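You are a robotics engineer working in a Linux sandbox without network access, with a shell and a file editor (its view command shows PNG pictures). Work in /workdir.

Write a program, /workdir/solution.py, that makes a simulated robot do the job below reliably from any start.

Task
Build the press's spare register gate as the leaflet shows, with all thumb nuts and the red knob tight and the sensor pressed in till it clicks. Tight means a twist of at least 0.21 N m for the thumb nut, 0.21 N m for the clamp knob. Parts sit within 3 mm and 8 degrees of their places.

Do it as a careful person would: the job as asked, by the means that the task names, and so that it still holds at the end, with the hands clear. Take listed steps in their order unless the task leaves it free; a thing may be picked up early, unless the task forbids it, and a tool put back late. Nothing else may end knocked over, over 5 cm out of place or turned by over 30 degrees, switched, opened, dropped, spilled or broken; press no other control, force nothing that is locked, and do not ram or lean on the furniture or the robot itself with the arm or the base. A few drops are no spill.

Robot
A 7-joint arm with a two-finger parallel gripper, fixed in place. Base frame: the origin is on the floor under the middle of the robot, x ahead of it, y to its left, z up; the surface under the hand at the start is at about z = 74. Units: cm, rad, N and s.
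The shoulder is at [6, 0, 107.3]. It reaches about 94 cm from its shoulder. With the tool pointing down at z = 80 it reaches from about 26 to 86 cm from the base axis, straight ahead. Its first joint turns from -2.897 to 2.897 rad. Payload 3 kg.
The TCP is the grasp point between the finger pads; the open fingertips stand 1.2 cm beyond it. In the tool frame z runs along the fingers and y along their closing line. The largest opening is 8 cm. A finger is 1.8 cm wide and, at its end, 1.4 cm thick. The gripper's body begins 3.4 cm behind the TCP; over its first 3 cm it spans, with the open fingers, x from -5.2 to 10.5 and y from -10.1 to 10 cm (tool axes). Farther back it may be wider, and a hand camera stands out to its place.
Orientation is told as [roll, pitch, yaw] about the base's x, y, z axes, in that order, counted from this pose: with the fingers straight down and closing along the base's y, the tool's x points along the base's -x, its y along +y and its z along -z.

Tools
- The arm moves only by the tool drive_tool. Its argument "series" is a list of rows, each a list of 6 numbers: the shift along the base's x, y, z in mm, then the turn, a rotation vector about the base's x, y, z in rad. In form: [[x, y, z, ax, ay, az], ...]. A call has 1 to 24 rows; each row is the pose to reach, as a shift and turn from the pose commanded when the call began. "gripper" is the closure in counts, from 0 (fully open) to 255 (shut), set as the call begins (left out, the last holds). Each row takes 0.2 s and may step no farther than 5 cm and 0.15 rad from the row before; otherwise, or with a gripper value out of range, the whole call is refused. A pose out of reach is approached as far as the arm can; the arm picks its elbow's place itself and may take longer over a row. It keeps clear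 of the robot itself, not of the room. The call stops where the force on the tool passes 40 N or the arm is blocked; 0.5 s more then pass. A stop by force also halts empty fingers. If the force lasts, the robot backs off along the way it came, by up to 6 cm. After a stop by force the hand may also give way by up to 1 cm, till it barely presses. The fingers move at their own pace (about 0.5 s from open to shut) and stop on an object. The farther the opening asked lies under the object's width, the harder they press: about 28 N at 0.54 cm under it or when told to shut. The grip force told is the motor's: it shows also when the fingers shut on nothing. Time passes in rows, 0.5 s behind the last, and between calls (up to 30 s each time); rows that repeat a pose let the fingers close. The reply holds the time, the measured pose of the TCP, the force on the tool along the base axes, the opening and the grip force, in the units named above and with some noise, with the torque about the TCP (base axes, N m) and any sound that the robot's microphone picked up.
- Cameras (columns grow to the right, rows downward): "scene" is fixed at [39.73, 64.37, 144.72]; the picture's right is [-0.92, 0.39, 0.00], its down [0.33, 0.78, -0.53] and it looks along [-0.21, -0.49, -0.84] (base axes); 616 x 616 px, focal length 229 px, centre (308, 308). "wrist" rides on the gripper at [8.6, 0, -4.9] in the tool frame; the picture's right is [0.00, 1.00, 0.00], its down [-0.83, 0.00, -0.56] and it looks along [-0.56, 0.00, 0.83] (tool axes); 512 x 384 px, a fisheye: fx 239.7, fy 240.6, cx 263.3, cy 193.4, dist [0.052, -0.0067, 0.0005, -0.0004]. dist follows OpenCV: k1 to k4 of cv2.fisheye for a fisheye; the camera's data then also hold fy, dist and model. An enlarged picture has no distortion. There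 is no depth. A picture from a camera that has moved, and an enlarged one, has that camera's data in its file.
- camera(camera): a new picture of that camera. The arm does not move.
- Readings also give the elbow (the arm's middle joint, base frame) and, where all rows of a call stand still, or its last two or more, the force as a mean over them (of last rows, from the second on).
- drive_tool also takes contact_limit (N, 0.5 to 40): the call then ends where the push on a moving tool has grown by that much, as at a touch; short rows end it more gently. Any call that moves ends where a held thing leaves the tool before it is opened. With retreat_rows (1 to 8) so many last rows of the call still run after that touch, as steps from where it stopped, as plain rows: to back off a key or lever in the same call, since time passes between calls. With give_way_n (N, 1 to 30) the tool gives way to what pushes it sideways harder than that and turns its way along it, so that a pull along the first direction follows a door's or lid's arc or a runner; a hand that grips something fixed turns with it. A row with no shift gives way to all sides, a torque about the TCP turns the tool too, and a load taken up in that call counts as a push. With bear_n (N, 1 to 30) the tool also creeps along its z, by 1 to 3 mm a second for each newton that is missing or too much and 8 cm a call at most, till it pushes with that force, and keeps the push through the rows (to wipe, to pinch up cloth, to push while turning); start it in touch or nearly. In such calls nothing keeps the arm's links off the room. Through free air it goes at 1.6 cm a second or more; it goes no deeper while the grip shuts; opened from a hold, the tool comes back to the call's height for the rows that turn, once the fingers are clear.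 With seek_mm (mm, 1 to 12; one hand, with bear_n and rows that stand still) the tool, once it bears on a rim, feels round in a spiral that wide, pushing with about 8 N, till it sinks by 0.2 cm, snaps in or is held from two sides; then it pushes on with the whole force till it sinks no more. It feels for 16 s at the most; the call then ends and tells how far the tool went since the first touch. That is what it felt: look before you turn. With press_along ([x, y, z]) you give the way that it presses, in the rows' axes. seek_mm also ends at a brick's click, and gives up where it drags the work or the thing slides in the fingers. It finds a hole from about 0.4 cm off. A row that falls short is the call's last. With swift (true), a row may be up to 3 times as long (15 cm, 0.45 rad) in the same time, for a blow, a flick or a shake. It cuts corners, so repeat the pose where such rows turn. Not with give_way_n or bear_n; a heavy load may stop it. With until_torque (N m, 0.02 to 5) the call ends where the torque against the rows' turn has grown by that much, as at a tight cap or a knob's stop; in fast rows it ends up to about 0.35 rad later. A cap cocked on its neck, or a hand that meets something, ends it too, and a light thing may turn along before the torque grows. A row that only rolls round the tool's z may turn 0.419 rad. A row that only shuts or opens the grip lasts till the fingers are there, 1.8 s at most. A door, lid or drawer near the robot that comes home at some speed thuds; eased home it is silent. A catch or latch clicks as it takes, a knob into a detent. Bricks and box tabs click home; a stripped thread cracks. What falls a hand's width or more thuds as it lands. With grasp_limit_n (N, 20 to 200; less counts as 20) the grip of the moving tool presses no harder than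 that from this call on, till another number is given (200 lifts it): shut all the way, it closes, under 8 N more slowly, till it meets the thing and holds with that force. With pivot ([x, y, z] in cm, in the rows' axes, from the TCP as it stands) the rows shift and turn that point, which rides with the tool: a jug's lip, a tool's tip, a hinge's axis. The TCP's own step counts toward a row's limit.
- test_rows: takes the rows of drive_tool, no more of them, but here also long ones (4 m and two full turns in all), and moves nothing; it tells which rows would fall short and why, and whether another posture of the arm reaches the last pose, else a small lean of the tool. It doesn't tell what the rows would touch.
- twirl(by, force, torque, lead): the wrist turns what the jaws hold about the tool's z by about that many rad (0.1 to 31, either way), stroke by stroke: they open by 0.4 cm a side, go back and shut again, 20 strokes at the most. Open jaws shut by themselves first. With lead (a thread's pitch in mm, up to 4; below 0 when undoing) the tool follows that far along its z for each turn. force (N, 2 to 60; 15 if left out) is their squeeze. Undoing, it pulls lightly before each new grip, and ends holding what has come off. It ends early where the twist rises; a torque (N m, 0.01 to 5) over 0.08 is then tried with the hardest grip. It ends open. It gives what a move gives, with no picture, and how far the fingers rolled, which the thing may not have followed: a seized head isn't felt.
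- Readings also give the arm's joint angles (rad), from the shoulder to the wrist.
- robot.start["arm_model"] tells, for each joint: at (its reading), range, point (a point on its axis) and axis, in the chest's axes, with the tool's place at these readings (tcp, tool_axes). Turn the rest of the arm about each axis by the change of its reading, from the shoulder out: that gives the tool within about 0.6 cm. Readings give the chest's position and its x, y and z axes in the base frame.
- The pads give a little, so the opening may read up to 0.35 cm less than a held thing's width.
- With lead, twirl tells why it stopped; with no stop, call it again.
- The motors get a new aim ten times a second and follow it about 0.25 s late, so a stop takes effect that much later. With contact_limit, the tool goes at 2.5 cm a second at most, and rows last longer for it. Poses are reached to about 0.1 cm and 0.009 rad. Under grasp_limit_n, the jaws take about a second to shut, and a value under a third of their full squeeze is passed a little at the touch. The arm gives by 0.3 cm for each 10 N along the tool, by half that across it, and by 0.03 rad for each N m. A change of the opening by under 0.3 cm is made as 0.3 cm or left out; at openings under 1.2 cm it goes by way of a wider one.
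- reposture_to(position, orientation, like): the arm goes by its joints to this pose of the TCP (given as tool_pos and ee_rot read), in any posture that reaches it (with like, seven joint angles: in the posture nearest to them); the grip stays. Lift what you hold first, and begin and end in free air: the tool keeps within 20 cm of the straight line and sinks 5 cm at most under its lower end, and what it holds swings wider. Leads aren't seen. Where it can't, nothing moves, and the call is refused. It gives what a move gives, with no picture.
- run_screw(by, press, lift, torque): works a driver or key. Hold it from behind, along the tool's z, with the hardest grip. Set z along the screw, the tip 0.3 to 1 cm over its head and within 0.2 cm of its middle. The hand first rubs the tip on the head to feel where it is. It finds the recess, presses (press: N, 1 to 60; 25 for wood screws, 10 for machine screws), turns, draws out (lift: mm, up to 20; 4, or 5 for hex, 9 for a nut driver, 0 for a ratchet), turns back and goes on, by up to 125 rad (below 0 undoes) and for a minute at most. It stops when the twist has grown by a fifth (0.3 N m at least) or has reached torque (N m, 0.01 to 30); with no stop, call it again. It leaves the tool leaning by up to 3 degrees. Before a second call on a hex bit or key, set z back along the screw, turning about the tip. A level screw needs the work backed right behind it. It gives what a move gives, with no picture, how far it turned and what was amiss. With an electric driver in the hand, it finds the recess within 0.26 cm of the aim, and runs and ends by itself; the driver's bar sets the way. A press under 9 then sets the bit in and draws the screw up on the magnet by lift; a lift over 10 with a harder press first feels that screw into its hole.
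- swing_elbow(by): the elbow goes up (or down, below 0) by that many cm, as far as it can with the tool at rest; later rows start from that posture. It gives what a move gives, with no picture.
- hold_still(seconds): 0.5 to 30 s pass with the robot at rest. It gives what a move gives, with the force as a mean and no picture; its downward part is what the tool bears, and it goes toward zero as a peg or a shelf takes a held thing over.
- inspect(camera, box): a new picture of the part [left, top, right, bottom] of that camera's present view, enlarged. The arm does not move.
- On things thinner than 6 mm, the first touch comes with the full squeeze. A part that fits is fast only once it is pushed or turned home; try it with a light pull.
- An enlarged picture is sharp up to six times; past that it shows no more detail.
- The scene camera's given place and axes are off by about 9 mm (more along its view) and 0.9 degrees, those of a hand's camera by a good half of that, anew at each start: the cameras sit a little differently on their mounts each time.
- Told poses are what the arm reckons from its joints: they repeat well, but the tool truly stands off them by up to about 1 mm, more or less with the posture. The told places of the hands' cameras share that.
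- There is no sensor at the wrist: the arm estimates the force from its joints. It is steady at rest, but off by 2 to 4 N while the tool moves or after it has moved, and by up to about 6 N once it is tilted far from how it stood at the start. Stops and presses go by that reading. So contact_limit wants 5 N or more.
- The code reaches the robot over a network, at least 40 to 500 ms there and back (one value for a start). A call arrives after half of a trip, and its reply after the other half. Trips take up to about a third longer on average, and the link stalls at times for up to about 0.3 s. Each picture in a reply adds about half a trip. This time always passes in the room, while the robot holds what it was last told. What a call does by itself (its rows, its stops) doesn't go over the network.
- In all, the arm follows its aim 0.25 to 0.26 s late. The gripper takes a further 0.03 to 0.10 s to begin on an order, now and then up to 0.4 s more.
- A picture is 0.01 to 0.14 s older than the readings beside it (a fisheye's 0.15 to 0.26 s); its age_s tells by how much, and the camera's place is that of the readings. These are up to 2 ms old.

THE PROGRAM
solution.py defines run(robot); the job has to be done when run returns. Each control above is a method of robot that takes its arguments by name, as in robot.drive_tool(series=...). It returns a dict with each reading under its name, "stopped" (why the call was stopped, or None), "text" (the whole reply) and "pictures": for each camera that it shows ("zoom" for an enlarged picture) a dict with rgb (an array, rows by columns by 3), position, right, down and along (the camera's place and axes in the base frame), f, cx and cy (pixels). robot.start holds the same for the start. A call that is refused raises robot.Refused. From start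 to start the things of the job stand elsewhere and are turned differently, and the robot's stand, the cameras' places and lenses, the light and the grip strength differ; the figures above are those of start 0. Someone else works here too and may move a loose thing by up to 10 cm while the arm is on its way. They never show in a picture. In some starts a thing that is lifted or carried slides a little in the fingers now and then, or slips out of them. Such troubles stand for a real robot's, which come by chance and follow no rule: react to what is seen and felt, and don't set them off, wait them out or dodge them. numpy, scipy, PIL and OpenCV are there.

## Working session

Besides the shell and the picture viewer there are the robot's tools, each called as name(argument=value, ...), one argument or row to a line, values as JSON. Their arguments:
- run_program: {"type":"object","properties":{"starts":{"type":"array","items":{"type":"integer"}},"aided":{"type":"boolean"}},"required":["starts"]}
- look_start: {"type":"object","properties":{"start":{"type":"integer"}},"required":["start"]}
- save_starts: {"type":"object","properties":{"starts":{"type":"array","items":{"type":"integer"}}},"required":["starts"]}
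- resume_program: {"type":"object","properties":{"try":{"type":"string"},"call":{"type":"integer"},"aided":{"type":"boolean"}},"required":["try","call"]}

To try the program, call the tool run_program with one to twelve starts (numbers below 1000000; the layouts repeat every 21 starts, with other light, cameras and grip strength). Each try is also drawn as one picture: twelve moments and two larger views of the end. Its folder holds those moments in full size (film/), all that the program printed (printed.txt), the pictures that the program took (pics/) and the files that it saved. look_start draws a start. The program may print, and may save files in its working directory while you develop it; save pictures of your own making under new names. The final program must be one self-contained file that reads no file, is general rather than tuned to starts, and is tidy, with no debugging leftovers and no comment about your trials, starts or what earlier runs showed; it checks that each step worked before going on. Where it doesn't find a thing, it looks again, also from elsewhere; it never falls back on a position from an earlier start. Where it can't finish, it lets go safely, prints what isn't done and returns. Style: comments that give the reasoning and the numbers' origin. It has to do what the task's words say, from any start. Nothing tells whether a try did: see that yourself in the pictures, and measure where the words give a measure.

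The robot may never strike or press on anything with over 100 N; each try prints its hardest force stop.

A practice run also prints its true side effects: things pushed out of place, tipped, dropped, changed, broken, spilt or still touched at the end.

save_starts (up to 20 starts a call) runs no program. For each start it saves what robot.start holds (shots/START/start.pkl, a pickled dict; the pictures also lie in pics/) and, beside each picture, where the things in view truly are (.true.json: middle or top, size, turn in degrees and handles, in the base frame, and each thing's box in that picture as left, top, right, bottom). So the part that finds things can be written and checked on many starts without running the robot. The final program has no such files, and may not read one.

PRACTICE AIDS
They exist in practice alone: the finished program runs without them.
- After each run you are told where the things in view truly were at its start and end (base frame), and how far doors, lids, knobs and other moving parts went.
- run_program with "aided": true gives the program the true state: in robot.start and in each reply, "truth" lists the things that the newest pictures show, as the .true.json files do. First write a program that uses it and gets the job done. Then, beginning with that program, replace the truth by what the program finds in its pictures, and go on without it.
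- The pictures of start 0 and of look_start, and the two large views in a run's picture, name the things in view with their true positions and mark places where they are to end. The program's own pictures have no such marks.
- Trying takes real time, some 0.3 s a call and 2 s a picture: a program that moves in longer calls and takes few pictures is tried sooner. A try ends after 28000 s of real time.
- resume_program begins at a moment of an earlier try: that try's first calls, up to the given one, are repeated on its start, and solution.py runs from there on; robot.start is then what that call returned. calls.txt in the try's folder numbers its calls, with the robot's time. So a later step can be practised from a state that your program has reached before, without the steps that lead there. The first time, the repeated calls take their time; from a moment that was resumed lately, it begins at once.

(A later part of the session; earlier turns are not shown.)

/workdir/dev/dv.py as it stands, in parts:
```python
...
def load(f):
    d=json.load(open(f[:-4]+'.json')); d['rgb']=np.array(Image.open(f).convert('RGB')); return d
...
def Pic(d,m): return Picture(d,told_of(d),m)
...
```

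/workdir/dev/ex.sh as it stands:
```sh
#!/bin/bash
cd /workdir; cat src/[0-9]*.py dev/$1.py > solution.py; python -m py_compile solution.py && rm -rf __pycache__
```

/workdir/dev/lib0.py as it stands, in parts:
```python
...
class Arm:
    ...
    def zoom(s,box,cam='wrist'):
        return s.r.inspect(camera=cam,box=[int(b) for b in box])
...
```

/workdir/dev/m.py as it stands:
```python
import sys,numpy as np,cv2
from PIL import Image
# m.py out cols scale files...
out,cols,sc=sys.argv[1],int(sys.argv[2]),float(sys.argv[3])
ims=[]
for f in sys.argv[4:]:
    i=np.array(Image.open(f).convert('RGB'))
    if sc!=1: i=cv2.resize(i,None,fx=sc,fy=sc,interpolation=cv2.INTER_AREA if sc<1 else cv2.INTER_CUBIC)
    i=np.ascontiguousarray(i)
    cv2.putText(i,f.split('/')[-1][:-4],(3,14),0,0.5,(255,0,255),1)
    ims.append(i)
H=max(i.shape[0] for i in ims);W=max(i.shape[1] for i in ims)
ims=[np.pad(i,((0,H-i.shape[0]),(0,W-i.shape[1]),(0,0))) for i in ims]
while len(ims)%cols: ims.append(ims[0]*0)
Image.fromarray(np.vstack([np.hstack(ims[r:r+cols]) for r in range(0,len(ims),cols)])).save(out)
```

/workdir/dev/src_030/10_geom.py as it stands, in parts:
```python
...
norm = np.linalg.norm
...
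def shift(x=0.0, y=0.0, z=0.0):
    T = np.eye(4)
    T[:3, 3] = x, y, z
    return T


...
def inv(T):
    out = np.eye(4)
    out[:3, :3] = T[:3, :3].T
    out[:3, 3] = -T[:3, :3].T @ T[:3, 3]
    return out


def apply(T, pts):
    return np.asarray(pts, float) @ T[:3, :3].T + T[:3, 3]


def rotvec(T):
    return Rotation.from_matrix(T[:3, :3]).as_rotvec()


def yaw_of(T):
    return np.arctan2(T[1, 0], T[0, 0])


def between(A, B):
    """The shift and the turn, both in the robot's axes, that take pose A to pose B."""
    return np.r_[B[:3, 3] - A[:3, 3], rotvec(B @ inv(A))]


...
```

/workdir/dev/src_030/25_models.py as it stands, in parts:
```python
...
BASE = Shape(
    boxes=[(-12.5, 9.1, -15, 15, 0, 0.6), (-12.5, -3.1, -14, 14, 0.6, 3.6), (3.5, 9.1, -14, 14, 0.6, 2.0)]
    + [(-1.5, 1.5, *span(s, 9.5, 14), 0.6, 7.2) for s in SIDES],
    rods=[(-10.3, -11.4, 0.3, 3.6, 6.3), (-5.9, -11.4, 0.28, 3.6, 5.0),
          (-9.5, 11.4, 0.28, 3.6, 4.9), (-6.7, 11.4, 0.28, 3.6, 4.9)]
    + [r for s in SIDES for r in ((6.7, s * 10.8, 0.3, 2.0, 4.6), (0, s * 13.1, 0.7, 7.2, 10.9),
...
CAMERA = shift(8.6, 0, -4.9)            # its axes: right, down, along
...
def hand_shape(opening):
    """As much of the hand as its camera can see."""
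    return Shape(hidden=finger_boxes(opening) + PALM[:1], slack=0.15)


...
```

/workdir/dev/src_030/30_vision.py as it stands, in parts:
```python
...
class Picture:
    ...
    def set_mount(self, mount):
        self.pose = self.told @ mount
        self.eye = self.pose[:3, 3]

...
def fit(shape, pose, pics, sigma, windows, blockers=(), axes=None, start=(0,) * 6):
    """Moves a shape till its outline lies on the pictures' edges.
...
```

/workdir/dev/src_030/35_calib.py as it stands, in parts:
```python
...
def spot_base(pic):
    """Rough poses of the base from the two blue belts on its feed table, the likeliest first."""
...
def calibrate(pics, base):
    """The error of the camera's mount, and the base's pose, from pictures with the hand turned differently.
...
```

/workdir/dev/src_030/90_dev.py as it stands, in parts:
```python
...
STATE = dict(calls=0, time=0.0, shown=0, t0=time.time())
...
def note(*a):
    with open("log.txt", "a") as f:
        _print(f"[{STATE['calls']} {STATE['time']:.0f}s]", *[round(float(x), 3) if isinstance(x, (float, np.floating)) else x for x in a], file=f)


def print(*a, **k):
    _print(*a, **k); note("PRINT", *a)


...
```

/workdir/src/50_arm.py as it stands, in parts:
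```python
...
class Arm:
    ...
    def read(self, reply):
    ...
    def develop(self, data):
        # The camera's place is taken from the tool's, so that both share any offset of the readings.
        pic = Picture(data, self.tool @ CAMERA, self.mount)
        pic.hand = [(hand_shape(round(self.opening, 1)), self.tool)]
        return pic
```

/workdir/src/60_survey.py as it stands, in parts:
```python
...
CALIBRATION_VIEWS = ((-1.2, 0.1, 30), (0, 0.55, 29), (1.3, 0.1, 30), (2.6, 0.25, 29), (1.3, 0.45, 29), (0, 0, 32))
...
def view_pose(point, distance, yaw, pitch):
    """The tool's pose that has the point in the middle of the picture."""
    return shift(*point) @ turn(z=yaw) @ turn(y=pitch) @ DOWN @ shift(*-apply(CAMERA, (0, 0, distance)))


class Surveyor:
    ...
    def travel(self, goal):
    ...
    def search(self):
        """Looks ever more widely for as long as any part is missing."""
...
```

run_program(
  starts=[8,14,16,19],
)

```text
start 8: the program ran to its end; ended at 838 s after 204 calls; force stops 0; side effects: none; picture: runs/032_start8/film.png
truly, at the start (base frame, cm): drive roller middle [8.2, 66.6, 76.6], turned 49.0 degrees; pinch roller middle [3.7, 70.5, 76.6], turned 49.0 degrees; bridge bar middle [18.4, 64.4, 74.6], turned 44.0 degrees; head stop bar middle [19.8, 53.3, 74.7], turned 46.0 degrees; stop finger middle [58.7, 35.8, 76.6], turned -32.0 degrees; stop finger middle [63.5, 32.8, 76.6], turned -32.0 degrees; stop finger middle [68.2, 29.8, 76.6], turned -32.0 degrees; stop finger middle [73.0, 26.8, 76.6], turned -32.0 degrees; bearing block middle [52.5, 49.1, 76.2], turned -140.0 degrees; pinch spring middle [60.6, 10.0, 75.0], turned -93.0 degrees; bearing block middle [40.4, 22.8, 76.2], turned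 22.0 degrees; pinch spring middle [36.0, 16.5, 75.0], turned 40.0 degrees; side guide middle [56.6, 21.0, 74.7], turned 42.0 degrees; jogger pad middle [56.3, 1.5, 75.1], turned 57.0 degrees; clamp knob middle [52.8, 13.6, 74.8], turned -150.0 degrees; sheet sensor middle [47.3, 25.9, 75.1], turned 0.0 degrees
truly, at the end (base frame, cm): drive roller middle [8.2, 66.6, 76.6], turned 49.0 degrees; pinch roller middle [3.7, 70.5, 76.6], turned 49.0 degrees; bridge bar middle [18.4, 64.4, 74.6], turned 44.0 degrees; head stop bar middle [19.8, 53.3, 74.7], turned 46.0 degrees; stop finger middle [58.7, 35.8, 76.6], turned -32.0 degrees; stop finger middle [63.5, 32.8, 76.6], turned -32.0 degrees; stop finger middle [68.2, 29.8, 76.6], turned -32.0 degrees; stop finger middle [73.0, 26.8, 76.6], turned -32.0 degrees; bearing block middle [52.5, 49.1, 76.2], turned -140.0 degrees; pinch spring middle [60.6, 10.0, 75.0], turned -93.0 degrees; bearing block middle [40.4, 22.8, 76.2], turned 22.0 degrees; pinch spring middle [36.0, 16.5, 75.0], turned 40.0 degrees; side guide middle [56.6, 21.0, 74.7], turned 42.0 degrees; jogger pad middle [56.3, 1.5, 75.1], turned 57.0 degrees; clamp knob middle [52.8, 13.6, 74.8], turned -150.0 degrees; sheet sensor middle [47.3, 25.9, 75.1], turned 0.0 degrees
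Not done: head stop bar, left bar nut, right bar nut, stop finger 1, stop finger 2, stop finger 3, stop finger 4, drive roller, pinch roller, left block, right block, left spring, right spring, bridge bar, left bridge nut, right bridge nut, sheet sensor, jogger pad, side guide, clamp knob.
real 1026s

start 14: the program ran to its end; ended at 961 s after 234 calls; force stops 0; side effects: none; picture: runs/032_start14/film.png
truly, at the start (base frame, cm): drive roller middle [3.8, 68.8, 76.6], turned 44.0 degrees; pinch roller middle [-0.4, 73.1, 76.6], turned 44.0 degrees; bridge bar middle [7.1, 60.7, 74.6], turned 43.0 degrees; head stop bar middle [16.3, 57.8, 74.7], turned 38.0 degrees; stop finger middle [52.7, 34.9, 76.6], turned -48.0 degrees; stop finger middle [56.5, 30.8, 76.6], turned -48.0 degrees; stop finger middle [60.3, 26.6, 76.6], turned -48.0 degrees; stop finger middle [64.0, 22.5, 76.6], turned -48.0 degrees; bearing block middle [26.9, 44.8, 76.8], turned 166.0 degrees; pinch spring middle [65.3, 39.9, 75.0], turned 66.0 degrees; bearing block middle [34.6, 37.1, 76.8], turned 126.0 degrees; pinch spring middle [47.9, 15.2, 75.0], turned 7.0 degrees; side guide middle [27.6, 22.6, 74.7], turned -137.0 degrees; jogger pad middle [61.6, 34.0, 75.1], turned 57.0 degrees; clamp knob middle [50.8, 42.0, 74.8], turned -39.0 degrees; sheet sensor middle [40.9, 15.9, 75.1], turned 51.0 degrees
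truly, at the end (base frame, cm): drive roller middle [3.8, 68.8, 76.6], turned 44.0 degrees; pinch roller middle [-0.4, 73.1, 76.6], turned 44.0 degrees; bridge bar middle [7.1, 60.7, 74.6], turned 43.0 degrees; head stop bar middle [16.3, 57.8, 74.7], turned 38.0 degrees; stop finger middle [52.7, 34.9, 76.6], turned -48.0 degrees; stop finger middle [56.5, 30.8, 76.6], turned -48.0 degrees; stop finger middle [60.3, 26.6, 76.6], turned -48.0 degrees; stop finger middle [64.0, 22.5, 76.6], turned -48.0 degrees; bearing block middle [26.9, 44.8, 76.8], turned 166.0 degrees; pinch spring middle [65.3, 39.9, 75.0], turned 66.0 degrees; bearing block middle [34.6, 37.1, 76.8], turned 126.0 degrees; pinch spring middle [47.9, 15.2, 75.0], turned 7.0 degrees; side guide middle [27.6, 22.6, 74.7], turned -137.0 degrees; jogger pad middle [61.6, 34.0, 75.1], turned 57.0 degrees; clamp knob middle [50.8, 42.0, 74.8], turned -39.0 degrees; sheet sensor middle [40.9, 15.9, 75.1], turned 51.0 degrees
Not done: head stop bar, left bar nut, right bar nut, stop finger 1, stop finger 2, stop finger 3, stop finger 4, drive roller, pinch roller, left block, right block, left spring, right spring, bridge bar, left bridge nut, right bridge nut, sheet sensor, jogger pad, side guide, clamp knob.
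real 1116s

start 16: the program ran to its end; ended at 927 s after 216 calls; force stops 0; side effects: none; picture: runs/032_start16/film.png
truly, at the start (base frame, cm): drive roller middle [48.9, 57.7, 76.6], turned -2.0 degrees; pinch roller middle [49.1, 63.7, 76.6], turned -2.0 degrees; bridge bar middle [52.1, 47.0, 74.6], turned 0.0 degrees; head stop bar middle [43.9, 38.9, 74.7], turned -173.0 degrees; stop finger middle [65.5, -3.4, 76.6], turned -95.0 degrees; stop finger middle [65.0, -9.0, 76.6], turned -95.0 degrees; stop finger middle [64.5, -14.6, 76.6], turned -95.0 degrees; stop finger middle [64.1, -20.1, 76.6], turned -95.0 degrees; bearing block middle [36.2, 27.9, 76.2], turned 100.0 degrees; pinch spring middle [42.7, -7.7, 75.0], turned 128.0 degrees; bearing block middle [34.5, -30.2, 76.2], turned 64.0 degrees; pinch spring middle [71.0, 24.0, 75.0], turned -138.0 degrees; side guide middle [35.0, 2.4, 74.7], turned 1.0 degrees; jogger pad middle [44.8, -1.8, 75.1], turned 123.0 degrees; clamp knob middle [49.4, -15.5, 74.8], turned 63.0 degrees; sheet sensor middle [60.4, 0.8, 75.1], turned -94.0 degrees
truly, at the end (base frame, cm): drive roller middle [48.9, 57.7, 76.6], turned -2.0 degrees; pinch roller middle [49.1, 63.7, 76.6], turned -2.0 degrees; bridge bar middle [52.1, 47.0, 74.6], turned 0.0 degrees; head stop bar middle [43.9, 38.9, 74.7], turned -173.0 degrees; stop finger middle [65.5, -3.4, 76.6], turned -95.0 degrees; stop finger middle [65.0, -9.0, 76.6], turned -95.0 degrees; stop finger middle [64.5, -14.6, 76.6], turned -95.0 degrees; stop finger middle [64.1, -20.1, 76.6], turned -95.0 degrees; bearing block middle [36.2, 27.9, 76.2], turned 100.0 degrees; pinch spring middle [42.7, -7.7, 75.0], turned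 128.0 degrees; bearing block middle [34.5, -30.2, 76.2], turned 64.0 degrees; pinch spring middle [71.0, 24.0, 75.0], turned -138.0 degrees; side guide middle [35.0, 2.4, 74.7], turned 1.0 degrees; jogger pad middle [44.8, -1.8, 75.1], turned 123.0 degrees; clamp knob middle [49.4, -15.5, 74.8], turned 63.0 degrees; sheet sensor middle [60.4, 0.8, 75.1], turned -94.0 degrees
Not done: head stop bar, left bar nut, right bar nut, stop finger 1, stop finger 2, stop finger 3, stop finger 4, drive roller, pinch roller, left block, right block, left spring, right spring, bridge bar, left bridge nut, right bridge nut, sheet sensor, jogger pad, side guide, clamp knob.
real 1071s

start 19: the program ran to its end; ended at 955 s after 232 calls; force stops 0; side effects: none; picture: runs/032_start19/film.png
truly, at the start (base frame, cm): drive roller middle [-0.1, 73.6, 76.6], turned 47.0 degrees; pinch roller middle [-4.5, 77.7, 76.6], turned 47.0 degrees; bridge bar middle [12.8, 74.8, 74.6], turned 48.0 degrees; head stop bar middle [13.4, 63.4, 74.7], turned 52.0 degrees; stop finger middle [55.7, 42.9, 76.6], turned -48.0 degrees; stop finger middle [59.5, 38.7, 76.6], turned -48.0 degrees; stop finger middle [63.2, 34.5, 76.6], turned -48.0 degrees; stop finger middle [66.9, 30.3, 76.6], turned -48.0 degrees; bearing block middle [38.3, 46.5, 76.8], turned 129.0 degrees; pinch spring middle [37.6, 32.6, 75.0], turned 6.0 degrees; bearing block middle [30.9, 26.4, 76.2], turned -21.0 degrees; pinch spring middle [48.5, 23.4, 75.0], turned 16.0 degrees; side guide middle [50.4, 51.4, 74.7], turned 147.0 degrees; jogger pad middle [52.7, 14.4, 75.1], turned 43.0 degrees; clamp knob middle [26.6, 30.4, 74.8], turned -165.0 degrees; sheet sensor middle [38.9,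 16.1, 75.1], turned 112.0 degrees
truly, at the end (base frame, cm): drive roller middle [-0.1, 73.6, 76.6], turned 47.0 degrees; pinch roller middle [-4.5, 77.7, 76.6], turned 47.0 degrees; bridge bar middle [12.8, 74.8, 74.6], turned 48.0 degrees; head stop bar middle [13.4, 63.4, 74.7], turned 52.0 degrees; stop finger middle [55.7, 42.9, 76.6], turned -48.0 degrees; stop finger middle [59.5, 38.7, 76.6], turned -48.0 degrees; stop finger middle [63.2, 34.5, 76.6], turned -48.0 degrees; stop finger middle [66.9, 30.3, 76.6], turned -48.0 degrees; bearing block middle [38.3, 46.5, 76.8], turned 129.0 degrees; pinch spring middle [37.6, 32.6, 75.0], turned 6.0 degrees; bearing block middle [30.9, 26.4, 76.2], turned -21.0 degrees; pinch spring middle [48.5, 23.4, 75.0], turned 16.0 degrees; side guide middle [50.4, 51.4, 74.7], turned 147.0 degrees; jogger pad middle [52.7, 14.4, 75.1], turned 43.0 degrees; clamp knob middle [26.6, 30.4, 74.8], turned -165.0 degrees; sheet sensor middle [38.9, 16.1, 75.1], turned 112.0 degrees
Not done: head stop bar, left bar nut, right bar nut, stop finger 1, stop finger 2, stop finger 3, stop finger 4, drive roller, pinch roller, left block, right block, left spring, right spring, bridge bar, left bridge nut, right bridge nut, sheet sensor, jogger pad, side guide, clamp knob.
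real 1116s
```

```bash
cd /workdir && for s in 8 14 16 19; do echo "-- $s"; grep -h TRUE runs/032_start$s/log.txt | python3 -c "
import sys,re
print('; '.join('%s %.2f/%.2f'%(m.group(1).split()[-1],float(m.group(2)),float(m.group(3))) for l in sys.stdin for m in [re.search(r'TRUE ([a-z ]+) ([\d.]+) unlike ([-\d.e]+)',l)]))"; grep -h FALSE runs/032_start$s/log.txt | cut -c1-90 | awk '{print}' | sed 's/FALSE//' | tr '\n' ';'; echo; done
```

```text
-- 8
finger 0.88/0.07; finger 0.83/0.07; finger 0.88/0.09; finger 0.79/0.09; roller 0.73/0.05; roller 0.77/0.06; bar 0.91/0.05; bar 0.88/0.04; guide 0.90/0.06; pad 0.96/0.04; sensor 0.75/0.07; knob 0.84/0.05; spring 0.96/0.06; spring 1.00/0.05; block 0.65/0.09; block 0.70/0.05; nut 0.86/0.01; nut 0.73/0.10; nut 0.83/0.04; nut 0.76/0.02
[173 680s]  stop finger 0.254 0.246 [ 5.388 14.858  1.617];[180 715s]  thumb nut 0.257 0.216 [ 9.747 -7.999  1.25 ];[187 744s]  thumb nut 0.165 0.03 [ 7.843 -8.388  1.917];[195 789s]  side guide 0.207 0.126 [ 8.193 -7.342  0.937];[202 822s]  clamp knob 0.421 0.178 [  7.788 -57.122   1.489];
-- 14
finger 0.91/0.09; finger 0.85/0.09; finger 0.90/0.22; finger 0.92/0.15; roller 0.73/0.12; roller 0.77/0.11; bar 0.81/0.10; bar 0.91/0.10; guide 0.92/0.16; pad 0.98/0.09; knob 0.86/0.13; spring 1.00/0.13; spring 0.92/0.06; block 0.72/0.04; nut 0.67/0.21; nut 0.82/0.09; nut 0.86/0.06; nut 0.77/0.16; block 0.58/0.03; sensor 0.70/0.10
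[188 746s]  stop finger 0.214 0.25 [  5.718 -18.455   2.504];[196 776s]  stop finger 0.155 0.247 [-2.459  6.372  3.069];[203 811s]  thumb nut 0.227 0.0 [  9.713 -12.667   0.846];[210 840s]  thumb nut 0.199 0.017 [ 9.86  -6.622  1.31 ];[218 885s]  side guide 0.184 0.269 [ 8.202 -6.338  0.794];[225 914s]  side guide 0.174 0.208 [  8.619 -10.003   1.273];[232 947s]  clamp knob 0.422 0.143 [  7.75  -57.114   1.527];
-- 16
finger 0.85/0.13; finger 0.92/0.09; finger 0.88/0.16; finger 0.75/0.24; roller 0.64/0.16; roller 0.77/0.10; bar 0.78/0.07; bar 0.77/0.06; guide 0.90/0.17; pad 0.94/0.08; knob 0.81/0.04; spring 0.91/0.09; spring 0.96/0.04; block 0.61/0.06; block 0.61/0.09; nut 0.73/0.08; nut 0.74/0.10; nut 0.70/0.05; nut 0.79/0.03; sensor 0.59/0.13
[180 751s]  stop finger 0.32 0.326 [-12.272  -4.314   0.995];[186 776s]  stop finger 0.281 0.0 [-12.469  -8.239   0.494];[193 810s]  thumb nut 0.264 0.027 [ 14.6   -35.821   1.305];[200 842s]  bearing block 0.154 0.053 [  7.553 -46.666   0.877];[207 882s]  clamp knob 0.362 0.246 [  7.112 -57.124   1.502];[214 911s]  clamp knob 0.205 0.0 [-12.571 -60.151   0.955];
-- 19
finger 0.88/0.07; finger 0.82/0.05; finger 0.90/0.06; finger 0.86/0.17; roller 0.73/0.09; roller 0.79/0.13; bar 0.93/0.07; bar 0.97/0.03; guide 0.87/0.08; pad 0.94/0.05; sensor 0.76/0.04; knob 0.84/0.07; spring 0.96/0.02; spring 1.00/0.06; block 0.72/0.10; block 0.53/0.07; nut 0.79/0.06; nut 0.70/0.08; nut 0.75/0.06; nut 0.77/0.09
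[174 680s]  stop finger 0.546 0.314 [ 6.292 14.895  0.999];[181 709s]  stop finger 0.425 0.351 [ 4.734 15.006  1.518];[188 742s]  thumb nut 0.344 0.126 [  9.863 -11.02    3.528];[195 771s]  thumb nut 0.279 0.021 [ 9.763 -9.048  3.411];[202 814s]  jogger pad 0.227 0.321 [  8.22  -11.355   1.204];[209 849s]  side guide 0.295 0.062 [10.473 -9.453  3.305];[216 881s]  side guide 0.171 0.184 [  8.029 -11.196   0.562];[223 914s]  clamp knob 0.404 0.217 [  7.349 -57.081   1.508];[230 941s]  clamp knob 0.2 0.031 [-12.682 -60.449   1.511];
```

```bash
cd /workdir && python dev/m.py view/a.png 1 0.8 runs/031_start19/v032_verify.jpg runs/031_start19/v039_verify.jpg runs/031_start19/v053_verify.jpg
```

```text
(no output)
```

View /workdir/view/a.png

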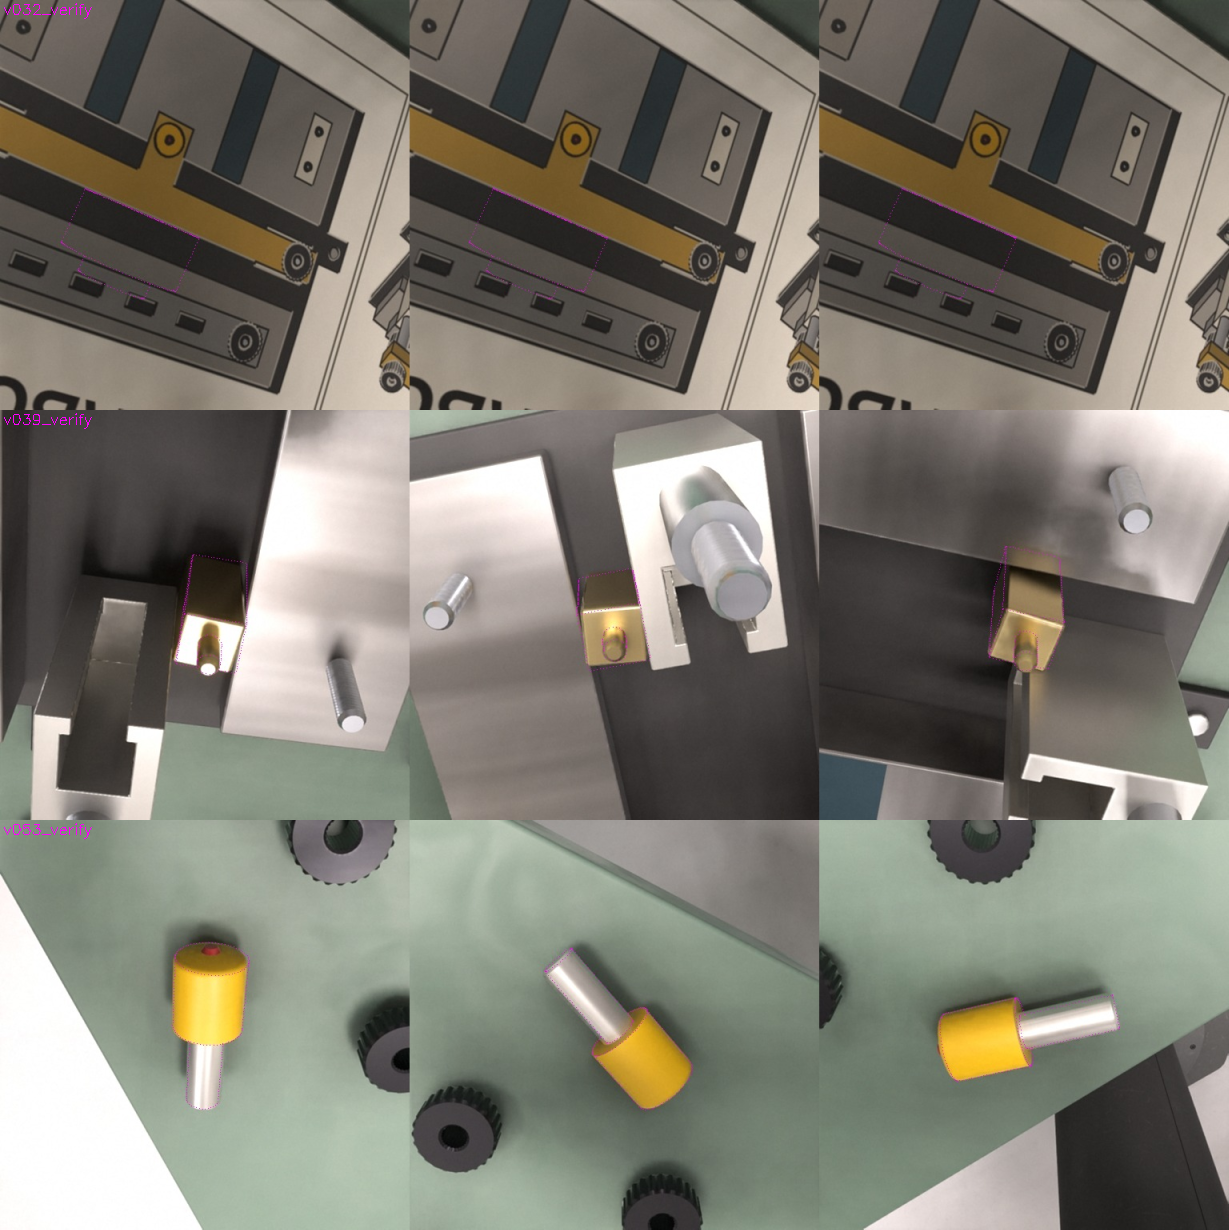

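```bash
cd /workdir && for r in 031 032; do grep -E "found|maybe|calib" runs/${r}_start19/log.txt | sed -E 's/\[[0-9]+ [0-9]+s\] //; s/found //; s/\[[^]]*\] ([0-9.]+)$/\1/' | tr -s ' ' | tr '\n' ';'; echo; echo; done; cat dev/t18.py | head -30
```

```text
calibrated [ 0.198 -0.334 0.039] [29.999 51.214 73.912] 0.658 6;leaflet [23.43 3.993 0.705] 0.504;rack [ 9.23 -32.21 0.118] 0.746;drive roller [-5.804 37.032 2.531] 0.706;pinch roller [-5.985 43.061 2.516] 0.874;bridge bar [ 4.04 30.835 0.09 ] 0.842;head stop bar [-7.252 19.767 0.032] 0.67;side guide [ 26.899 -27.188 0.075] 0.582;jogger pad [ -9.747 -42.113 0.046] 0.817;clamp knob [-17.163 -12.344 0.016] 0.627;pinch spring [ -7.919 -18.612 0.011] 0.73;bearing block [-16.873 -18.016 -0. ] 0.561;thumb nut [-12.732 -34.125 0.041] 0.856;thumb nut [-16.126 -2.201 -0.007] 0.724;thumb nut [ -1.839 -22.338 0.031] 0.695;maybe thumb nut 0.426;maybe bearing block 0.398;maybe pinch spring 0.529;maybe sheet sensor 0.542;

calibrated [ 0.169 -0.338 -0.028] [30.008 51.215 73.989] 0.464 6;leaflet [23.274 -7.057 0.637] 0.674;rack [ 8.998 -32.261 0.032] 0.972;drive roller [-5.647 37.135 2.581] 0.785;pinch roller [-5.806 43.176 2.579] 0.869;bridge bar [ 4.302 30.887 0.011] 0.951;head stop bar [-3.252 20.311 0.04 ] 0.877;side guide [ 14.539 -14.251 -0.009] 0.812;jogger pad [-10.014 -42.036 -0.009] 0.798;sheet sensor [-19.761 -33.583 1.09 ] 0.669;clamp knob [-17.19 -12.362 0.009] 0.766;pinch spring [ -7.86 -18.531 0.005] 0.798;pinch spring [ -6.645 -32.698 0.006] 0.759;bearing block [-17.013 -18.139 -0.003] 0.681;bearing block [ 2.46 -9.191 0.622] 0.571;thumb nut [-13.072 -26.332 0.002] 0.876;thumb nut [-12.963 -34.024 -0.005] 0.864;thumb nut [ -1.945 -22.245 0.02 ] 0.833;thumb nut [-16.133 -2.212 -0.023] 0.753;

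from dv import *
cal=pickle.load(open('cal008.pkl','rb'))
def scene_of(s):
    M,B=cal[s]
    pics=[Pic(load(f),M) for f in sorted(glob.glob(f'../runs/008_start{s}/pics/*zoom.png'))]
    for p in pics: p.hand=[(hand_shape(8.0),p.told@inv(CAMERA))]
    S=Scene(B,pics[:6]); c=apply(B,[(x,y,0) for x in (-26,34) for y in (-58,52)])
    V=TopView(pics,c.min(0)[:2],c.max(0)[:2],S.bench+1)
    S.map_bench(V); S.update(V); return S
for s in map(int,sys.argv[1:]):
    class R: start=pickle.load(open(f'../shots/{s}/start.pkl','rb'))
    t=time.time(); j=Job(R); S=j.scene=scene_of(s); out=f'{s} things {len(S.things)} clutter {len(S.clutter)} {time.time()-t:.0f}s: '; t=time.time()
    lean=lambda T:int(round(np.degrees(np.arccos(-T[2,2]))))
    for seat in SEATS:
        for k in range(5):
            try: p=j.choose(seat)
            except Trouble: 
                out+=f'{seat.kind.name.split()[-1]} NONE; '; p=Plan(0,S.loose([seat.kind])[0],0,None,None); break
            out+=f'{p.thing.kind.name.split()[-1]} {p.price:.1f}/{lean(p.thing.pose@p.grasp)}'+('->stage ' if p.stage is not None else '; ')
            if p.stage is None: break
            p.thing.pose=p.stage
        th=p.thing; th.pose=j.goal(seat); th.seated=True; j.built[seat.name]=th
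    print(out,round(time.time()-t),flush=True)
```

```bash
cd /workdir && for r in 031 032; do ls runs/${r}_start19/pics | grep zoom.png | head -13 | tr '\n' ' '; head -28 runs/${r}_start19/calls.txt | tr '\n' ';' | cut -c1-900; echo; done; python - <<'EOF'
from PIL import Image
import glob, numpy as np
rows=[]
for r in ('031','032'):
    fs=sorted(glob.glob(f'/workdir/runs/{r}_start19/pics/*zoom.png'))[:13]
    ims=[np.array(Image.open(fs[k]).convert('RGB').resize((310,310))) for k in (0,3,8,10)]
    rows.append(np.hstack(ims))
Image.fromarray(np.vstack(rows)).save('/workdir/view/a.png')
EOF
```

```text
002_zoom.png 005_zoom.png 007_zoom.png 010_zoom.png 012_zoom.png 015_zoom.png 018_zoom.png 020_zoom.png 022_zoom.png 025_zoom.png 028_zoom.png 030_zoom.png 033_zoom.png 1 3.5 s drive_tool;2 3.6 s inspect;3 7.3 s drive_tool;4 7.4 s inspect;5 11.2 s drive_tool;6 11.3 s inspect;7 14.8 s drive_tool;8 14.8 s inspect;9 18.3 s drive_tool;10 18.3 s inspect;11 22.4 s drive_tool;12 22.4 s inspect;13 28.8 s drive_tool;14 28.9 s inspect;15 30.9 s drive_tool;16 31.0 s inspect;17 33.7 s drive_tool;18 33.9 s inspect;19 36.7 s drive_tool;20 36.8 s inspect;21 39.1 s drive_tool;22 39.2 s inspect;23 41.6 s drive_tool;24 41.7 s inspect;25 44.4 s drive_tool;26 44.4 s inspect;27 78.0 s drive_tool;28 78.1 s inspect;

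002_zoom.png 005_zoom.png 007_zoom.png 010_zoom.png 012_zoom.png 015_zoom.png 018_zoom.png 020_zoom.png 022_zoom.png 025_zoom.png 028_zoom.png 030_zoom.png 033_zoom.png 1 3.5 s drive_tool;2 3.6 s inspect;3 7.3 s drive_tool;4 7.4 s inspect;5 11.2 s drive_tool;6 11.3 s inspect;7 14.7 s drive_tool;8 14.8 s inspect;9 18.3 s drive_tool;10 18.3 s inspect;11 22.4 s drive_tool;12 22.4 s inspect;13 28.9 s drive_tool;14 28.9 s inspect;15 31.0 s drive_tool;16 31.1 s inspect;17 33.7 s drive_tool;18 33.9 s inspect;19 36.6 s drive_tool;20 36.6 s inspect;21 38.9 s drive_tool;22 39.0 s inspect;23 41.5 s drive_tool;24 41.5 s inspect;25 44.2 s drive_tool;26 44.3 s inspect;27 75.7 s drive_tool;28 75.8 s inspect;
```

View /workdir/view/a.png

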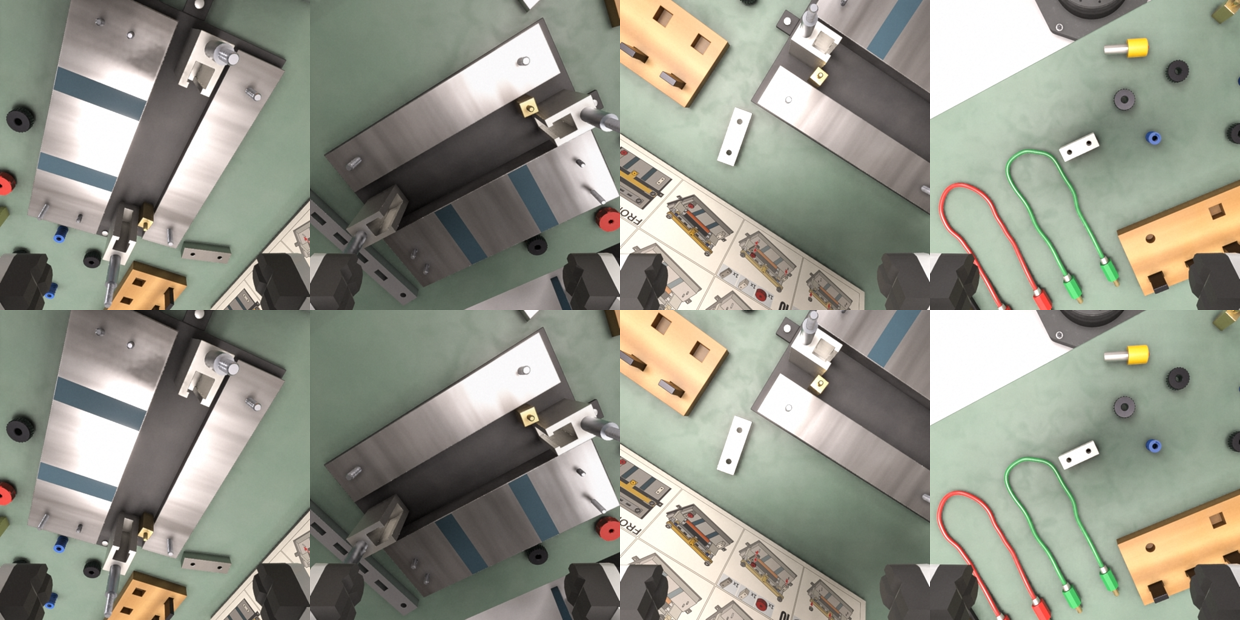

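```bash
cd /workdir && cat > dev/t34.py <<'EOF'
# replay calibration of runs
exec(open('/workdir/dev/st.py').read())
def first_pics(run,n=13):
    fs=sorted(glob.glob(f'runs/{run}/pics/*zoom.png'))[:n]
    pics=[Pic(load(f),np.eye(4)) for f in fs]
    for p in pics: p.hand=[(hand_shape(8.0),p.told@inv(CAMERA))]
    return pics,[load(f) for f in fs]
if __name__=='__main__':
  A=None
  for run in sys.argv[1:]:
    pics,ds=first_pics(run)
    d=load(f'runs/{run}/pics/000_wrist.png') if os.path.exists(f'runs/{run}/pics/000_wrist.png') else None
    p0=Pic(d,np.eye(4)); p0.hand=[(hand_shape(8.0),p0.told@inv(CAMERA))]
    b=spot_base(p0)[0]
    M,B,mis=calibrate(pics[:6],b[0])
    print(run,'start',b[0][:3,3],b[1],'mount',M[:3,3],np.degrees(rotvec(M)),'base',B[:3,3],mis,[d.get('age_s') for d in ds][:6])
    for k,p in enumerate(pics[:6]):
        T,s=fit(BASE,B,[p],np.array([1,1,1,.02,.02,.03]),(0.3,.2,.1,.1)); print('   ',k,between(B,T),round(s,2), '' if A is None else between(A[k].told,p.told))
    A=pics
EOF
python dev/t34.py 031_start19 032_start19
```

```text
031_start19 start [30.551 50.996 74.075] 0.6535652637481689 mount [ 0.15  -0.337  0.045] [ 0.293 -0.249  0.476] base [30.107 51.03  73.848] 0.7280335949442894 [0.169, 0.16, 0.164, 0.17, 0.186, 0.159]
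    0 [-0.004  0.012  0.033  0.     0.001  0.002] 0.8 
    1 [-0.007  0.006  0.008 -0.     0.002 -0.   ] 0.85 
    2 [-0.057 -0.077 -0.039 -0.004  0.005  0.001] 0.81 
    3 [-0.004  0.033 -0.029  0.002  0.002 -0.003] 0.89 
    4 [-0.014  0.022 -0.025  0.001  0.005  0.   ] 0.82 
    5 [ 0.023 -0.013 -0.003 -0.001  0.003  0.001] 0.83 
032_start19 start [30.551 50.996 74.075] 0.6535652637481689 mount [ 0.17  -0.353  0.012] [ 0.245 -0.256  0.264] base [30.108 51.049 73.888] 0.4422550731892923 [0.169, 0.17, 0.164, 0.17, 0.166, 0.159]
    0 [-0.006  0.006  0.027 -0.002  0.001  0.001] 0.8 [0. 0. 0. 0. 0. 0.]
    1 [-0.005  0.009  0.001  0.002  0.002 -0.   ] 0.83 [-0.05  -0.03  -0.04   0.001 -0.004  0.005]
    2 [-0.017 -0.003 -0.047 -0.003  0.003  0.   ] 0.81 [ 0.02   0.03   0.02  -0.003  0.002 -0.005]
    3 [-0.006 -0.002 -0.022  0.004  0.003 -0.003] 0.88 [-0.12   0.02   0.01  -0.005 -0.003  0.   ]
    4 [-0.021  0.004 -0.027  0.002  0.005  0.   ] 0.83 [ 0.06   0.07   0.03  -0.001 -0.     0.002]
    5 [-0.001 -0.027 -0.014 -0.001  0.002  0.001] 0.83 [-0.03   0.01   0.01   0.002 -0.    -0.002]
```

```bash
cd /workdir && cat > dev/esettle.py <<'EOF'

class Job(Job):
    def build(self):
        arm = self.arm; r = arm.robot
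        pic = arm.develop(r.start["pictures"]["wrist"]); base = spot_base(pic)[0][0]
        for yaw, pitch, distance in CALIBRATION_VIEWS * 2:
            middle = apply(base, (0, 0, 3))
            self.travel(view_pose(middle, distance, yaw_of(base) + yaw, pitch))
            T0 = arm.tool; t0 = STATE["time"]; out = []; pics = []
            for k in range(4):
                d = r.inspect(camera="wrist", box=[120, 50, 400, 330])
                z = d["pictures"]["zoom"]; pics.append(z)
                C = shift(*z["position"]); C[:3, :3] = Rotation.from_matrix(np.c_[z["right"], z["down"], z["along"]]).as_matrix()
                if k == 0: C0 = C
                g = lambda z: cv2.cvtColor(z["rgb"], cv2.COLOR_RGB2GRAY).astype(np.float32)
                out.append((round(STATE["time"] - t0, 2), np.round(between(C0, C) * (10, 10, 10, 1e3, 1e3, 1e3), 1)))
                if k < 3:
                    arm.read(r.hold_still(seconds=0.5)); out.append(np.round(between(T0, arm.tool) * (10, 10, 10, 1e3, 1e3, 1e3), 1))
            note("shifts", [np.round(cv2.phaseCorrelate(g(pics[-1]), g(p))[0], 2) for p in pics[:-1]], "f", z["f"], "keys", list(d) if yaw == -1.2 else "")
            note("   ", *out)
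_Job = Job
EOF
dev/ex.sh esettle
```

```text
(no output)
```

run_program(
  starts=[19],
)

```text
start 19: the program ran to its end; ended at 90 s after 98 calls; force stops 0; side effects: none; picture: runs/033_start19/film.png
truly, at the start (base frame, cm): drive roller middle [-0.1, 73.6, 76.6], turned 47.0 degrees; pinch roller middle [-4.5, 77.7, 76.6], turned 47.0 degrees; bridge bar middle [12.8, 74.8, 74.6], turned 48.0 degrees; head stop bar middle [13.4, 63.4, 74.7], turned 52.0 degrees; stop finger middle [55.7, 42.9, 76.6], turned -48.0 degrees; stop finger middle [59.5, 38.7, 76.6], turned -48.0 degrees; stop finger middle [63.2, 34.5, 76.6], turned -48.0 degrees; stop finger middle [66.9, 30.3, 76.6], turned -48.0 degrees; bearing block middle [38.3, 46.5, 76.8], turned 129.0 degrees; pinch spring middle [37.6, 32.6, 75.0], turned 6.0 degrees; bearing block middle [30.9, 26.4, 76.2], turned -21.0 degrees; pinch spring middle [48.5, 23.4, 75.0], turned 16.0 degrees; side guide middle [50.4, 51.4, 74.7], turned 147.0 degrees; jogger pad middle [52.7, 14.4, 75.1], turned 43.0 degrees; clamp knob middle [26.6, 30.4, 74.8], turned -165.0 degrees; sheet sensor middle [38.9, 16.1, 75.1], turned 112.0 degrees
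truly, at the end (base frame, cm): drive roller middle [-0.1, 73.6, 76.6], turned 47.0 degrees; pinch roller middle [-4.5, 77.7, 76.6], turned 47.0 degrees; bridge bar middle [12.8, 74.8, 74.6], turned 48.0 degrees; head stop bar middle [13.4, 63.4, 74.7], turned 52.0 degrees; stop finger middle [55.7, 42.9, 76.6], turned -48.0 degrees; stop finger middle [59.5, 38.7, 76.6], turned -48.0 degrees; stop finger middle [63.2, 34.5, 76.6], turned -48.0 degrees; stop finger middle [66.9, 30.3, 76.6], turned -48.0 degrees; bearing block middle [38.3, 46.5, 76.8], turned 129.0 degrees; pinch spring middle [37.6, 32.6, 75.0], turned 6.0 degrees; bearing block middle [30.9, 26.4, 76.2], turned -21.0 degrees; pinch spring middle [48.5, 23.4, 75.0], turned 16.0 degrees; side guide middle [50.4, 51.4, 74.7], turned 147.0 degrees; jogger pad middle [52.7, 14.4, 75.1], turned 43.0 degrees; clamp knob middle [26.6, 30.4, 74.8], turned -165.0 degrees; sheet sensor middle [38.9, 16.1, 75.1], turned 112.0 degrees
Not done: head stop bar, left bar nut, right bar nut, stop finger 1, stop finger 2, stop finger 3, stop finger 4, drive roller, pinch roller, left block, right block, left spring, right spring, bridge bar, left bridge nut, right bridge nut, sheet sensor, jogger pad, side guide, clamp knob.
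real 95s
```

```bash
cd /workdir && cat runs/033_start19/log.txt | sed 's/array//g' | tr -s ' ' | cut -c1-330
```

```text
[8 7s] shifts [([0.09, 0.17]), ([ 0.01, -0.03]), ([ 0.01, -0.01])] f 348.6 keys ['stopped', 'text', '1.45 times; it has an f, cx and cy of its own', 'pictures']
[8 7s] (0.0, ([0., 0., 0., 0., 0., 0.])) [0.1 0. 0. 0. 0. 0. ] (1.3, ([ 0. , 0. , 0. , -0.1, -0.1, 0. ])) [0.1 0. 0. 0. 0. 0. ] (2.4, ([ 0. , 0. , 0. , -0.1, -0.1, 0. ])) [0.1 0. 0. 0. 0. 0. ] (3.6, ([ 0. , 0. , 0. , -0.1, -0.1, 0. ]))
[16 14s] shifts [([ 0.05, -0.13]), ([-0.01, -0.01]), ([-0.01, 0. ])] f 348.6 keys 
[16 14s] (0.0, ([0., 0., 0., 0., 0., 0.])) [-0.1 0. 0. 0. 0. 0. ] (1.2, ([-0.1, 0. , 0.1, 0.1, -0.1, -0.3])) [0. 0. 0. 0. 0. 0.] (2.4, ([-0.1, 0. , 0. , 0.1, -0.1, -0.3])) [ 0. -0.1 0. 0. 0. 0. ] (3.6, ([-0.1, 0. , 0. , 0.1, -0.1, -0.3]))
[24 22s] shifts [([ 0.03, -0.03]), ([0.01, 0.01]), ([0.01, 0.01])] f 348.6 keys 
[24 22s] (0.0, ([0., 0., 0., 0., 0., 0.])) [0. 0.1 0. 0. 0. 0. ] (1.3, ([ 0. , 0. , 0. , -0.2, 0. , -0.2])) [0. 0.1 0. 0. 0. 0. ] (2.5, ([ 0. , 0. , 0. , -0.2, 0. , -0.2])) [0. 0.1 0. 0. 0. 0. ] (3.8, ([ 0. , 0. , 0.1, -0.2, 0. , -0.2]))
[32 29s] shifts [([0.08, 0.05]), ([ 0.02, -0.02]), ([-0. , -0.01])] f 348.6 keys 
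[32 29s] (0.0, ([0., 0., 0., 0., 0., 0.])) [ 0. 0. 0. -0. 0. -2.] (1.1, ([ 0. , 0. , 0. , -0.1, 0.1, -0.3])) [ 0. 0. 0. -0. 0. -2.] (2.3, ([ 0. , 0. , 0. , -0.1, 0.1, -0.3])) [ 0. 0. 0. -0. 0. -2.] (3.4, ([ 0. , 0. , 0. , -0.1, 0.1, -0.3]))
[40 36s] shifts [([-0.08, 0.09]), ([ 0.01, -0.01]), ([ 0.01, -0.01])] f 348.6 keys 
[40 36s] (0.0, ([0., 0., 0., 0., 0., 0.])) [0. 0.1 0.1 0. 0. 0. ] (1.2, ([0. , 0. , 0.1, 0.1, 0. , 0.5])) [0. 0.1 0.1 0. 0. 0. ] (2.3, ([0. , 0. , 0.1, 0.1, 0. , 0.5])) [0. 0.1 0.1 0. 0. 0. ] (3.5, ([0. , 0. , 0. , 0.1, 0. , 0.5]))
[48 44s] shifts [([ 0.12, -0.04]), ([-0. , 0.02]), ([-0.01, -0.02])] f 348.6 keys 
[48 44s] (0.0, ([0., 0., 0., 0., 0., 0.])) [ 0. 0.1 0. -1.4 1.4 0. ] (1.2, ([ 0. , 0. , 0. , -0.3, 0. , 0.5])) [0. 0.1 0. 0. 0. 0. ] (2.3, ([ 0. , 0. , 0. , -0.2, 0. , 0.5])) [0. 0.1 0. 0. 0. 0. ] (3.5, ([ 0. , 0. , 0. , -0.2, 0. , 0.5]))
[56 50s] shifts [([0.06, 0.19]), ([ 0. , -0.01]), ([ 0., -0.])] f 348.6 keys ['stopped', 'text', '1.45 times; it has an f, cx and cy of its own', 'pictures']
[56 50s] (0.0, ([0., 0., 0., 0., 0., 0.])) [0.1 0. 0. 0. 0. 0. ] (1.2, ([ 0. , -0.1, 0. , 0. , -0.1, 0.2])) [0.1 0. 0. 0. 0. 0. ] (2.4, ([ 0. , -0.1, 0. , 0. , -0.1, 0.2])) [0. 0. 0. 0. 0. 0.] (3.6, ([ 0. , -0.1, 0. , 0. , -0.1, 0.2]))
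[64 58s] shifts [([0.03, 0.01]), ([ 0.01, -0.01]), ([ 0.01, -0.01])] f 348.6 keys 
[64 58s] (0.0, ([0., 0., 0., 0., 0., 0.])) [0. 0. 0.1 0. 0. 0. ] (1.2, ([ 0. , 0. , 0.1, 0.2, -0.2, -0.4])) [0. 0. 0. 0. 0. 0.] (2.4, ([ 0. , 0. , 0.1, 0.2, -0.2, -0.4])) [0. 0. 0. 0. 0. 0.] (3.6, ([ 0. , 0. , 0.1, 0.2, -0.2, -0.4]))
[72 65s] shifts [([ 0.04, -0.06]), ([-0.01, 0. ]), ([0.01, 0.01])] f 348.6 keys 
[72 65s] (0.0, ([0., 0., 0., 0., 0., 0.])) [ 0. 0.1 -0.1 -0. 0. -2. ] (1.1, ([-0.1, 0. , 0. , -0.2, -0. , -0.2])) [ 0. 0.1 -0.1 -0. 0. -2. ] (2.3, ([ 0. , 0. , 0. , -0.2, -0. , -0.2])) [ 0. 0.1 -0.1 -0. 0. -2. ] (3.5, ([-0.1, 0. , 0. , -0.2, -0. , -0.2]))
[80 72s] shifts [([0.04, 0.07]), ([ 0.01, -0.01]), ([-0. , -0.01])] f 348.6 keys 
[80 72s] (0.0, ([0., 0., 0., 0., 0., 0.])) [0. 0. 0. 0. 0. 0.] (1.2, ([ 0. , -0.1, -0.1, -0.1, -0. , -0.4])) [0. 0. 0. 0. 0. 0.] (2.4, ([ 0. , -0.1, 0. , -0.1, -0. , -0.4])) [0. 0. 0. 0. 0. 0.] (3.6, ([ 0. , -0.1, 0. , -0.1, -0. , -0.4]))
[88 79s] shifts [([-0.06, 0.08]), ([0.02, 0.03]), ([0.01, 0.04])] f 348.6 keys 
[88 79s] (0.0, ([0., 0., 0., 0., 0., 0.])) [0. 0. 0. 0. 0. 0.] (1.2, ([ 0. , 0. , 0. , 0.1, -0. , 0.2])) [0. 0. 0. 0. 0. 0.] (2.4, ([0. , 0. , 0. , 0.1, 0. , 0.2])) [0. 0. 0. 0. 0. 0.] (3.6, ([0. , 0. , 0. , 0.1, 0. , 0.3]))
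[96 87s] shifts [([ 0.13, -0.05]), ([0.01, 0.02]), ([-0.01, -0. ])] f 348.6 keys 
[96 87s] (0.0, ([0., 0., 0., 0., 0., 0.])) [0. 0.1 0. 0. 0. 0. ] (1.2, ([ 0. , 0. , 0. , -0.2, 0.1, 0.3])) [0. 0.1 0. 0. 0. 0. ] (2.4, ([ 0. , 0. , 0.1, -0.2, 0. , 0.4])) [0. 0.1 0. 0. 0. 0. ] (3.5, ([ 0. , 0. , 0.1, -0.2, 0. , 0.4]))
[98 90s] PRINT Not done: head stop bar, left bar nut, right bar nut, stop finger 1, stop finger 2, stop finger 3, stop finger 4, drive roller, pinch roller, left block, right block, left spring, right spring, bridge bar, left bridge nut, right bridge nut, sheet sensor, jogger pad, side guide, clamp knob.
[98 90s] PRINT real 95s
```

```bash
cd /workdir && cat > dev/t35.py <<'EOF'
exec(open('/workdir/dev/t34.py').read().split("if __name__")[0])
P={r:first_pics(r+'_start19')[0] for r in ('031','032')}
d=load('runs/031_start19/pics/000_wrist.png'); p0=Pic(d,np.eye(4)); p0.hand=[(hand_shape(8.0),p0.told@inv(CAMERA))]; b=spot_base(p0)[0][0]
M,B,mis=calibrate(P['032'][:6],b)
for r in P:
    for k,p in enumerate(P[r][:6]):
        p.set_mount(M)
        T,s=fit(BASE,B,[p],np.array([1,1,1,.02,.02,.03]),(0.3,.2,.1,.1)); T2,s2=fit(BASE,B,[p],np.array([1,1,1,.02,.02,.03]),(0.6,0.4,0.3,.2,.1,.1)); print(r,k,between(B,T),round(s,2),between(B,T2),round(s2,2))
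EOF
python dev/t35.py
```

```text
031 0 [-0.006  0.006  0.027 -0.002  0.001  0.001] 0.8 [-0.009  0.007  0.03  -0.001  0.001  0.001] 0.8
031 1 [-0.014  0.004  0.001  0.     0.001 -0.   ] 0.85 [-0.014  0.004  0.001  0.     0.001 -0.   ] 0.85
031 2 [-0.066 -0.108 -0.046 -0.003  0.004  0.   ] 0.81 [-0.066 -0.108 -0.047 -0.003  0.004  0.   ] 0.81
031 3 [-0.001 -0.001 -0.034  0.004  0.004 -0.004] 0.89 [-0.001 -0.001 -0.034  0.004  0.004 -0.004] 0.89
031 4 [-0.033 -0.002 -0.031  0.002  0.005  0.   ] 0.82 [-0.033 -0.002 -0.03   0.002  0.005  0.   ] 0.82
031 5 [ 0.008 -0.031 -0.011 -0.002  0.001  0.001] 0.83 [ 0.008 -0.031 -0.01  -0.002  0.001  0.001] 0.83
032 0 [-0.006  0.006  0.027 -0.002  0.001  0.001] 0.8 [-0.009  0.007  0.03  -0.001  0.001  0.001] 0.8
032 1 [-0.005  0.009  0.001  0.002  0.002 -0.   ] 0.83 [-0.005  0.009  0.001  0.002  0.002 -0.   ] 0.83
032 2 [-0.017 -0.003 -0.047 -0.003  0.003  0.   ] 0.81 [-0.017 -0.002 -0.047 -0.003  0.004  0.   ] 0.82
032 3 [-0.006 -0.002 -0.022  0.004  0.003 -0.003] 0.88 [-0.006 -0.002 -0.022  0.004  0.003 -0.003] 0.88
032 4 [-0.021  0.004 -0.027  0.002  0.005  0.   ] 0.83 [-0.021  0.004 -0.027  0.002  0.005  0.   ] 0.83
032 5 [-0.001 -0.027 -0.014 -0.001  0.002  0.001] 0.83 [-0.    -0.027 -0.014 -0.001  0.002  0.001] 0.83
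```

```bash
cd /workdir && cat > dev/esettle.py <<'EOF'

class Job(Job):
    def build(self):
        arm = self.arm; r = arm.robot
        pic = arm.develop(r.start["pictures"]["wrist"]); base = spot_base(pic)[0][0]
        cam = lambda z: shift(*z["position"]) @ np.block([[Rotation.from_matrix(np.c_[z["right"], z["down"], z["along"]]).as_matrix(), np.zeros((3, 1))], [np.zeros((1, 3)), 1]])
        g = lambda z: cv2.cvtColor(z["rgb"], cv2.COLOR_RGB2GRAY).astype(np.float32)
        for n, (yaw, pitch, distance) in enumerate(CALIBRATION_VIEWS * 10):
            middle = apply(base, (0, 0, 3))
            self.travel(view_pose(middle, distance, yaw_of(base) + yaw, pitch))
            a = r.inspect(camera="wrist", box=[120, 50, 400, 330])["pictures"]["zoom"]
            time.sleep(0.4)
            b = r.inspect(camera="wrist", box=[120, 50, 400, 330])["pictures"]["zoom"]
            time.sleep(0.6)
            c = r.inspect(camera="wrist", box=[120, 50, 400, 330])["pictures"]["zoom"]
            S = (10, 10, 10, 1e3, 1e3, 1e3)
            note(n % 6, norm(cv2.phaseCorrelate(g(c), g(a))[0]), norm(cv2.phaseCorrelate(g(c), g(b))[0]), np.round(between(cam(a), cam(c)) * S, 1), np.round(between(arm.tool @ CAMERA, cam(a)) * S, 1))
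_Job = Job
EOF
dev/ex.sh esettle
```

```text
(no output)
```

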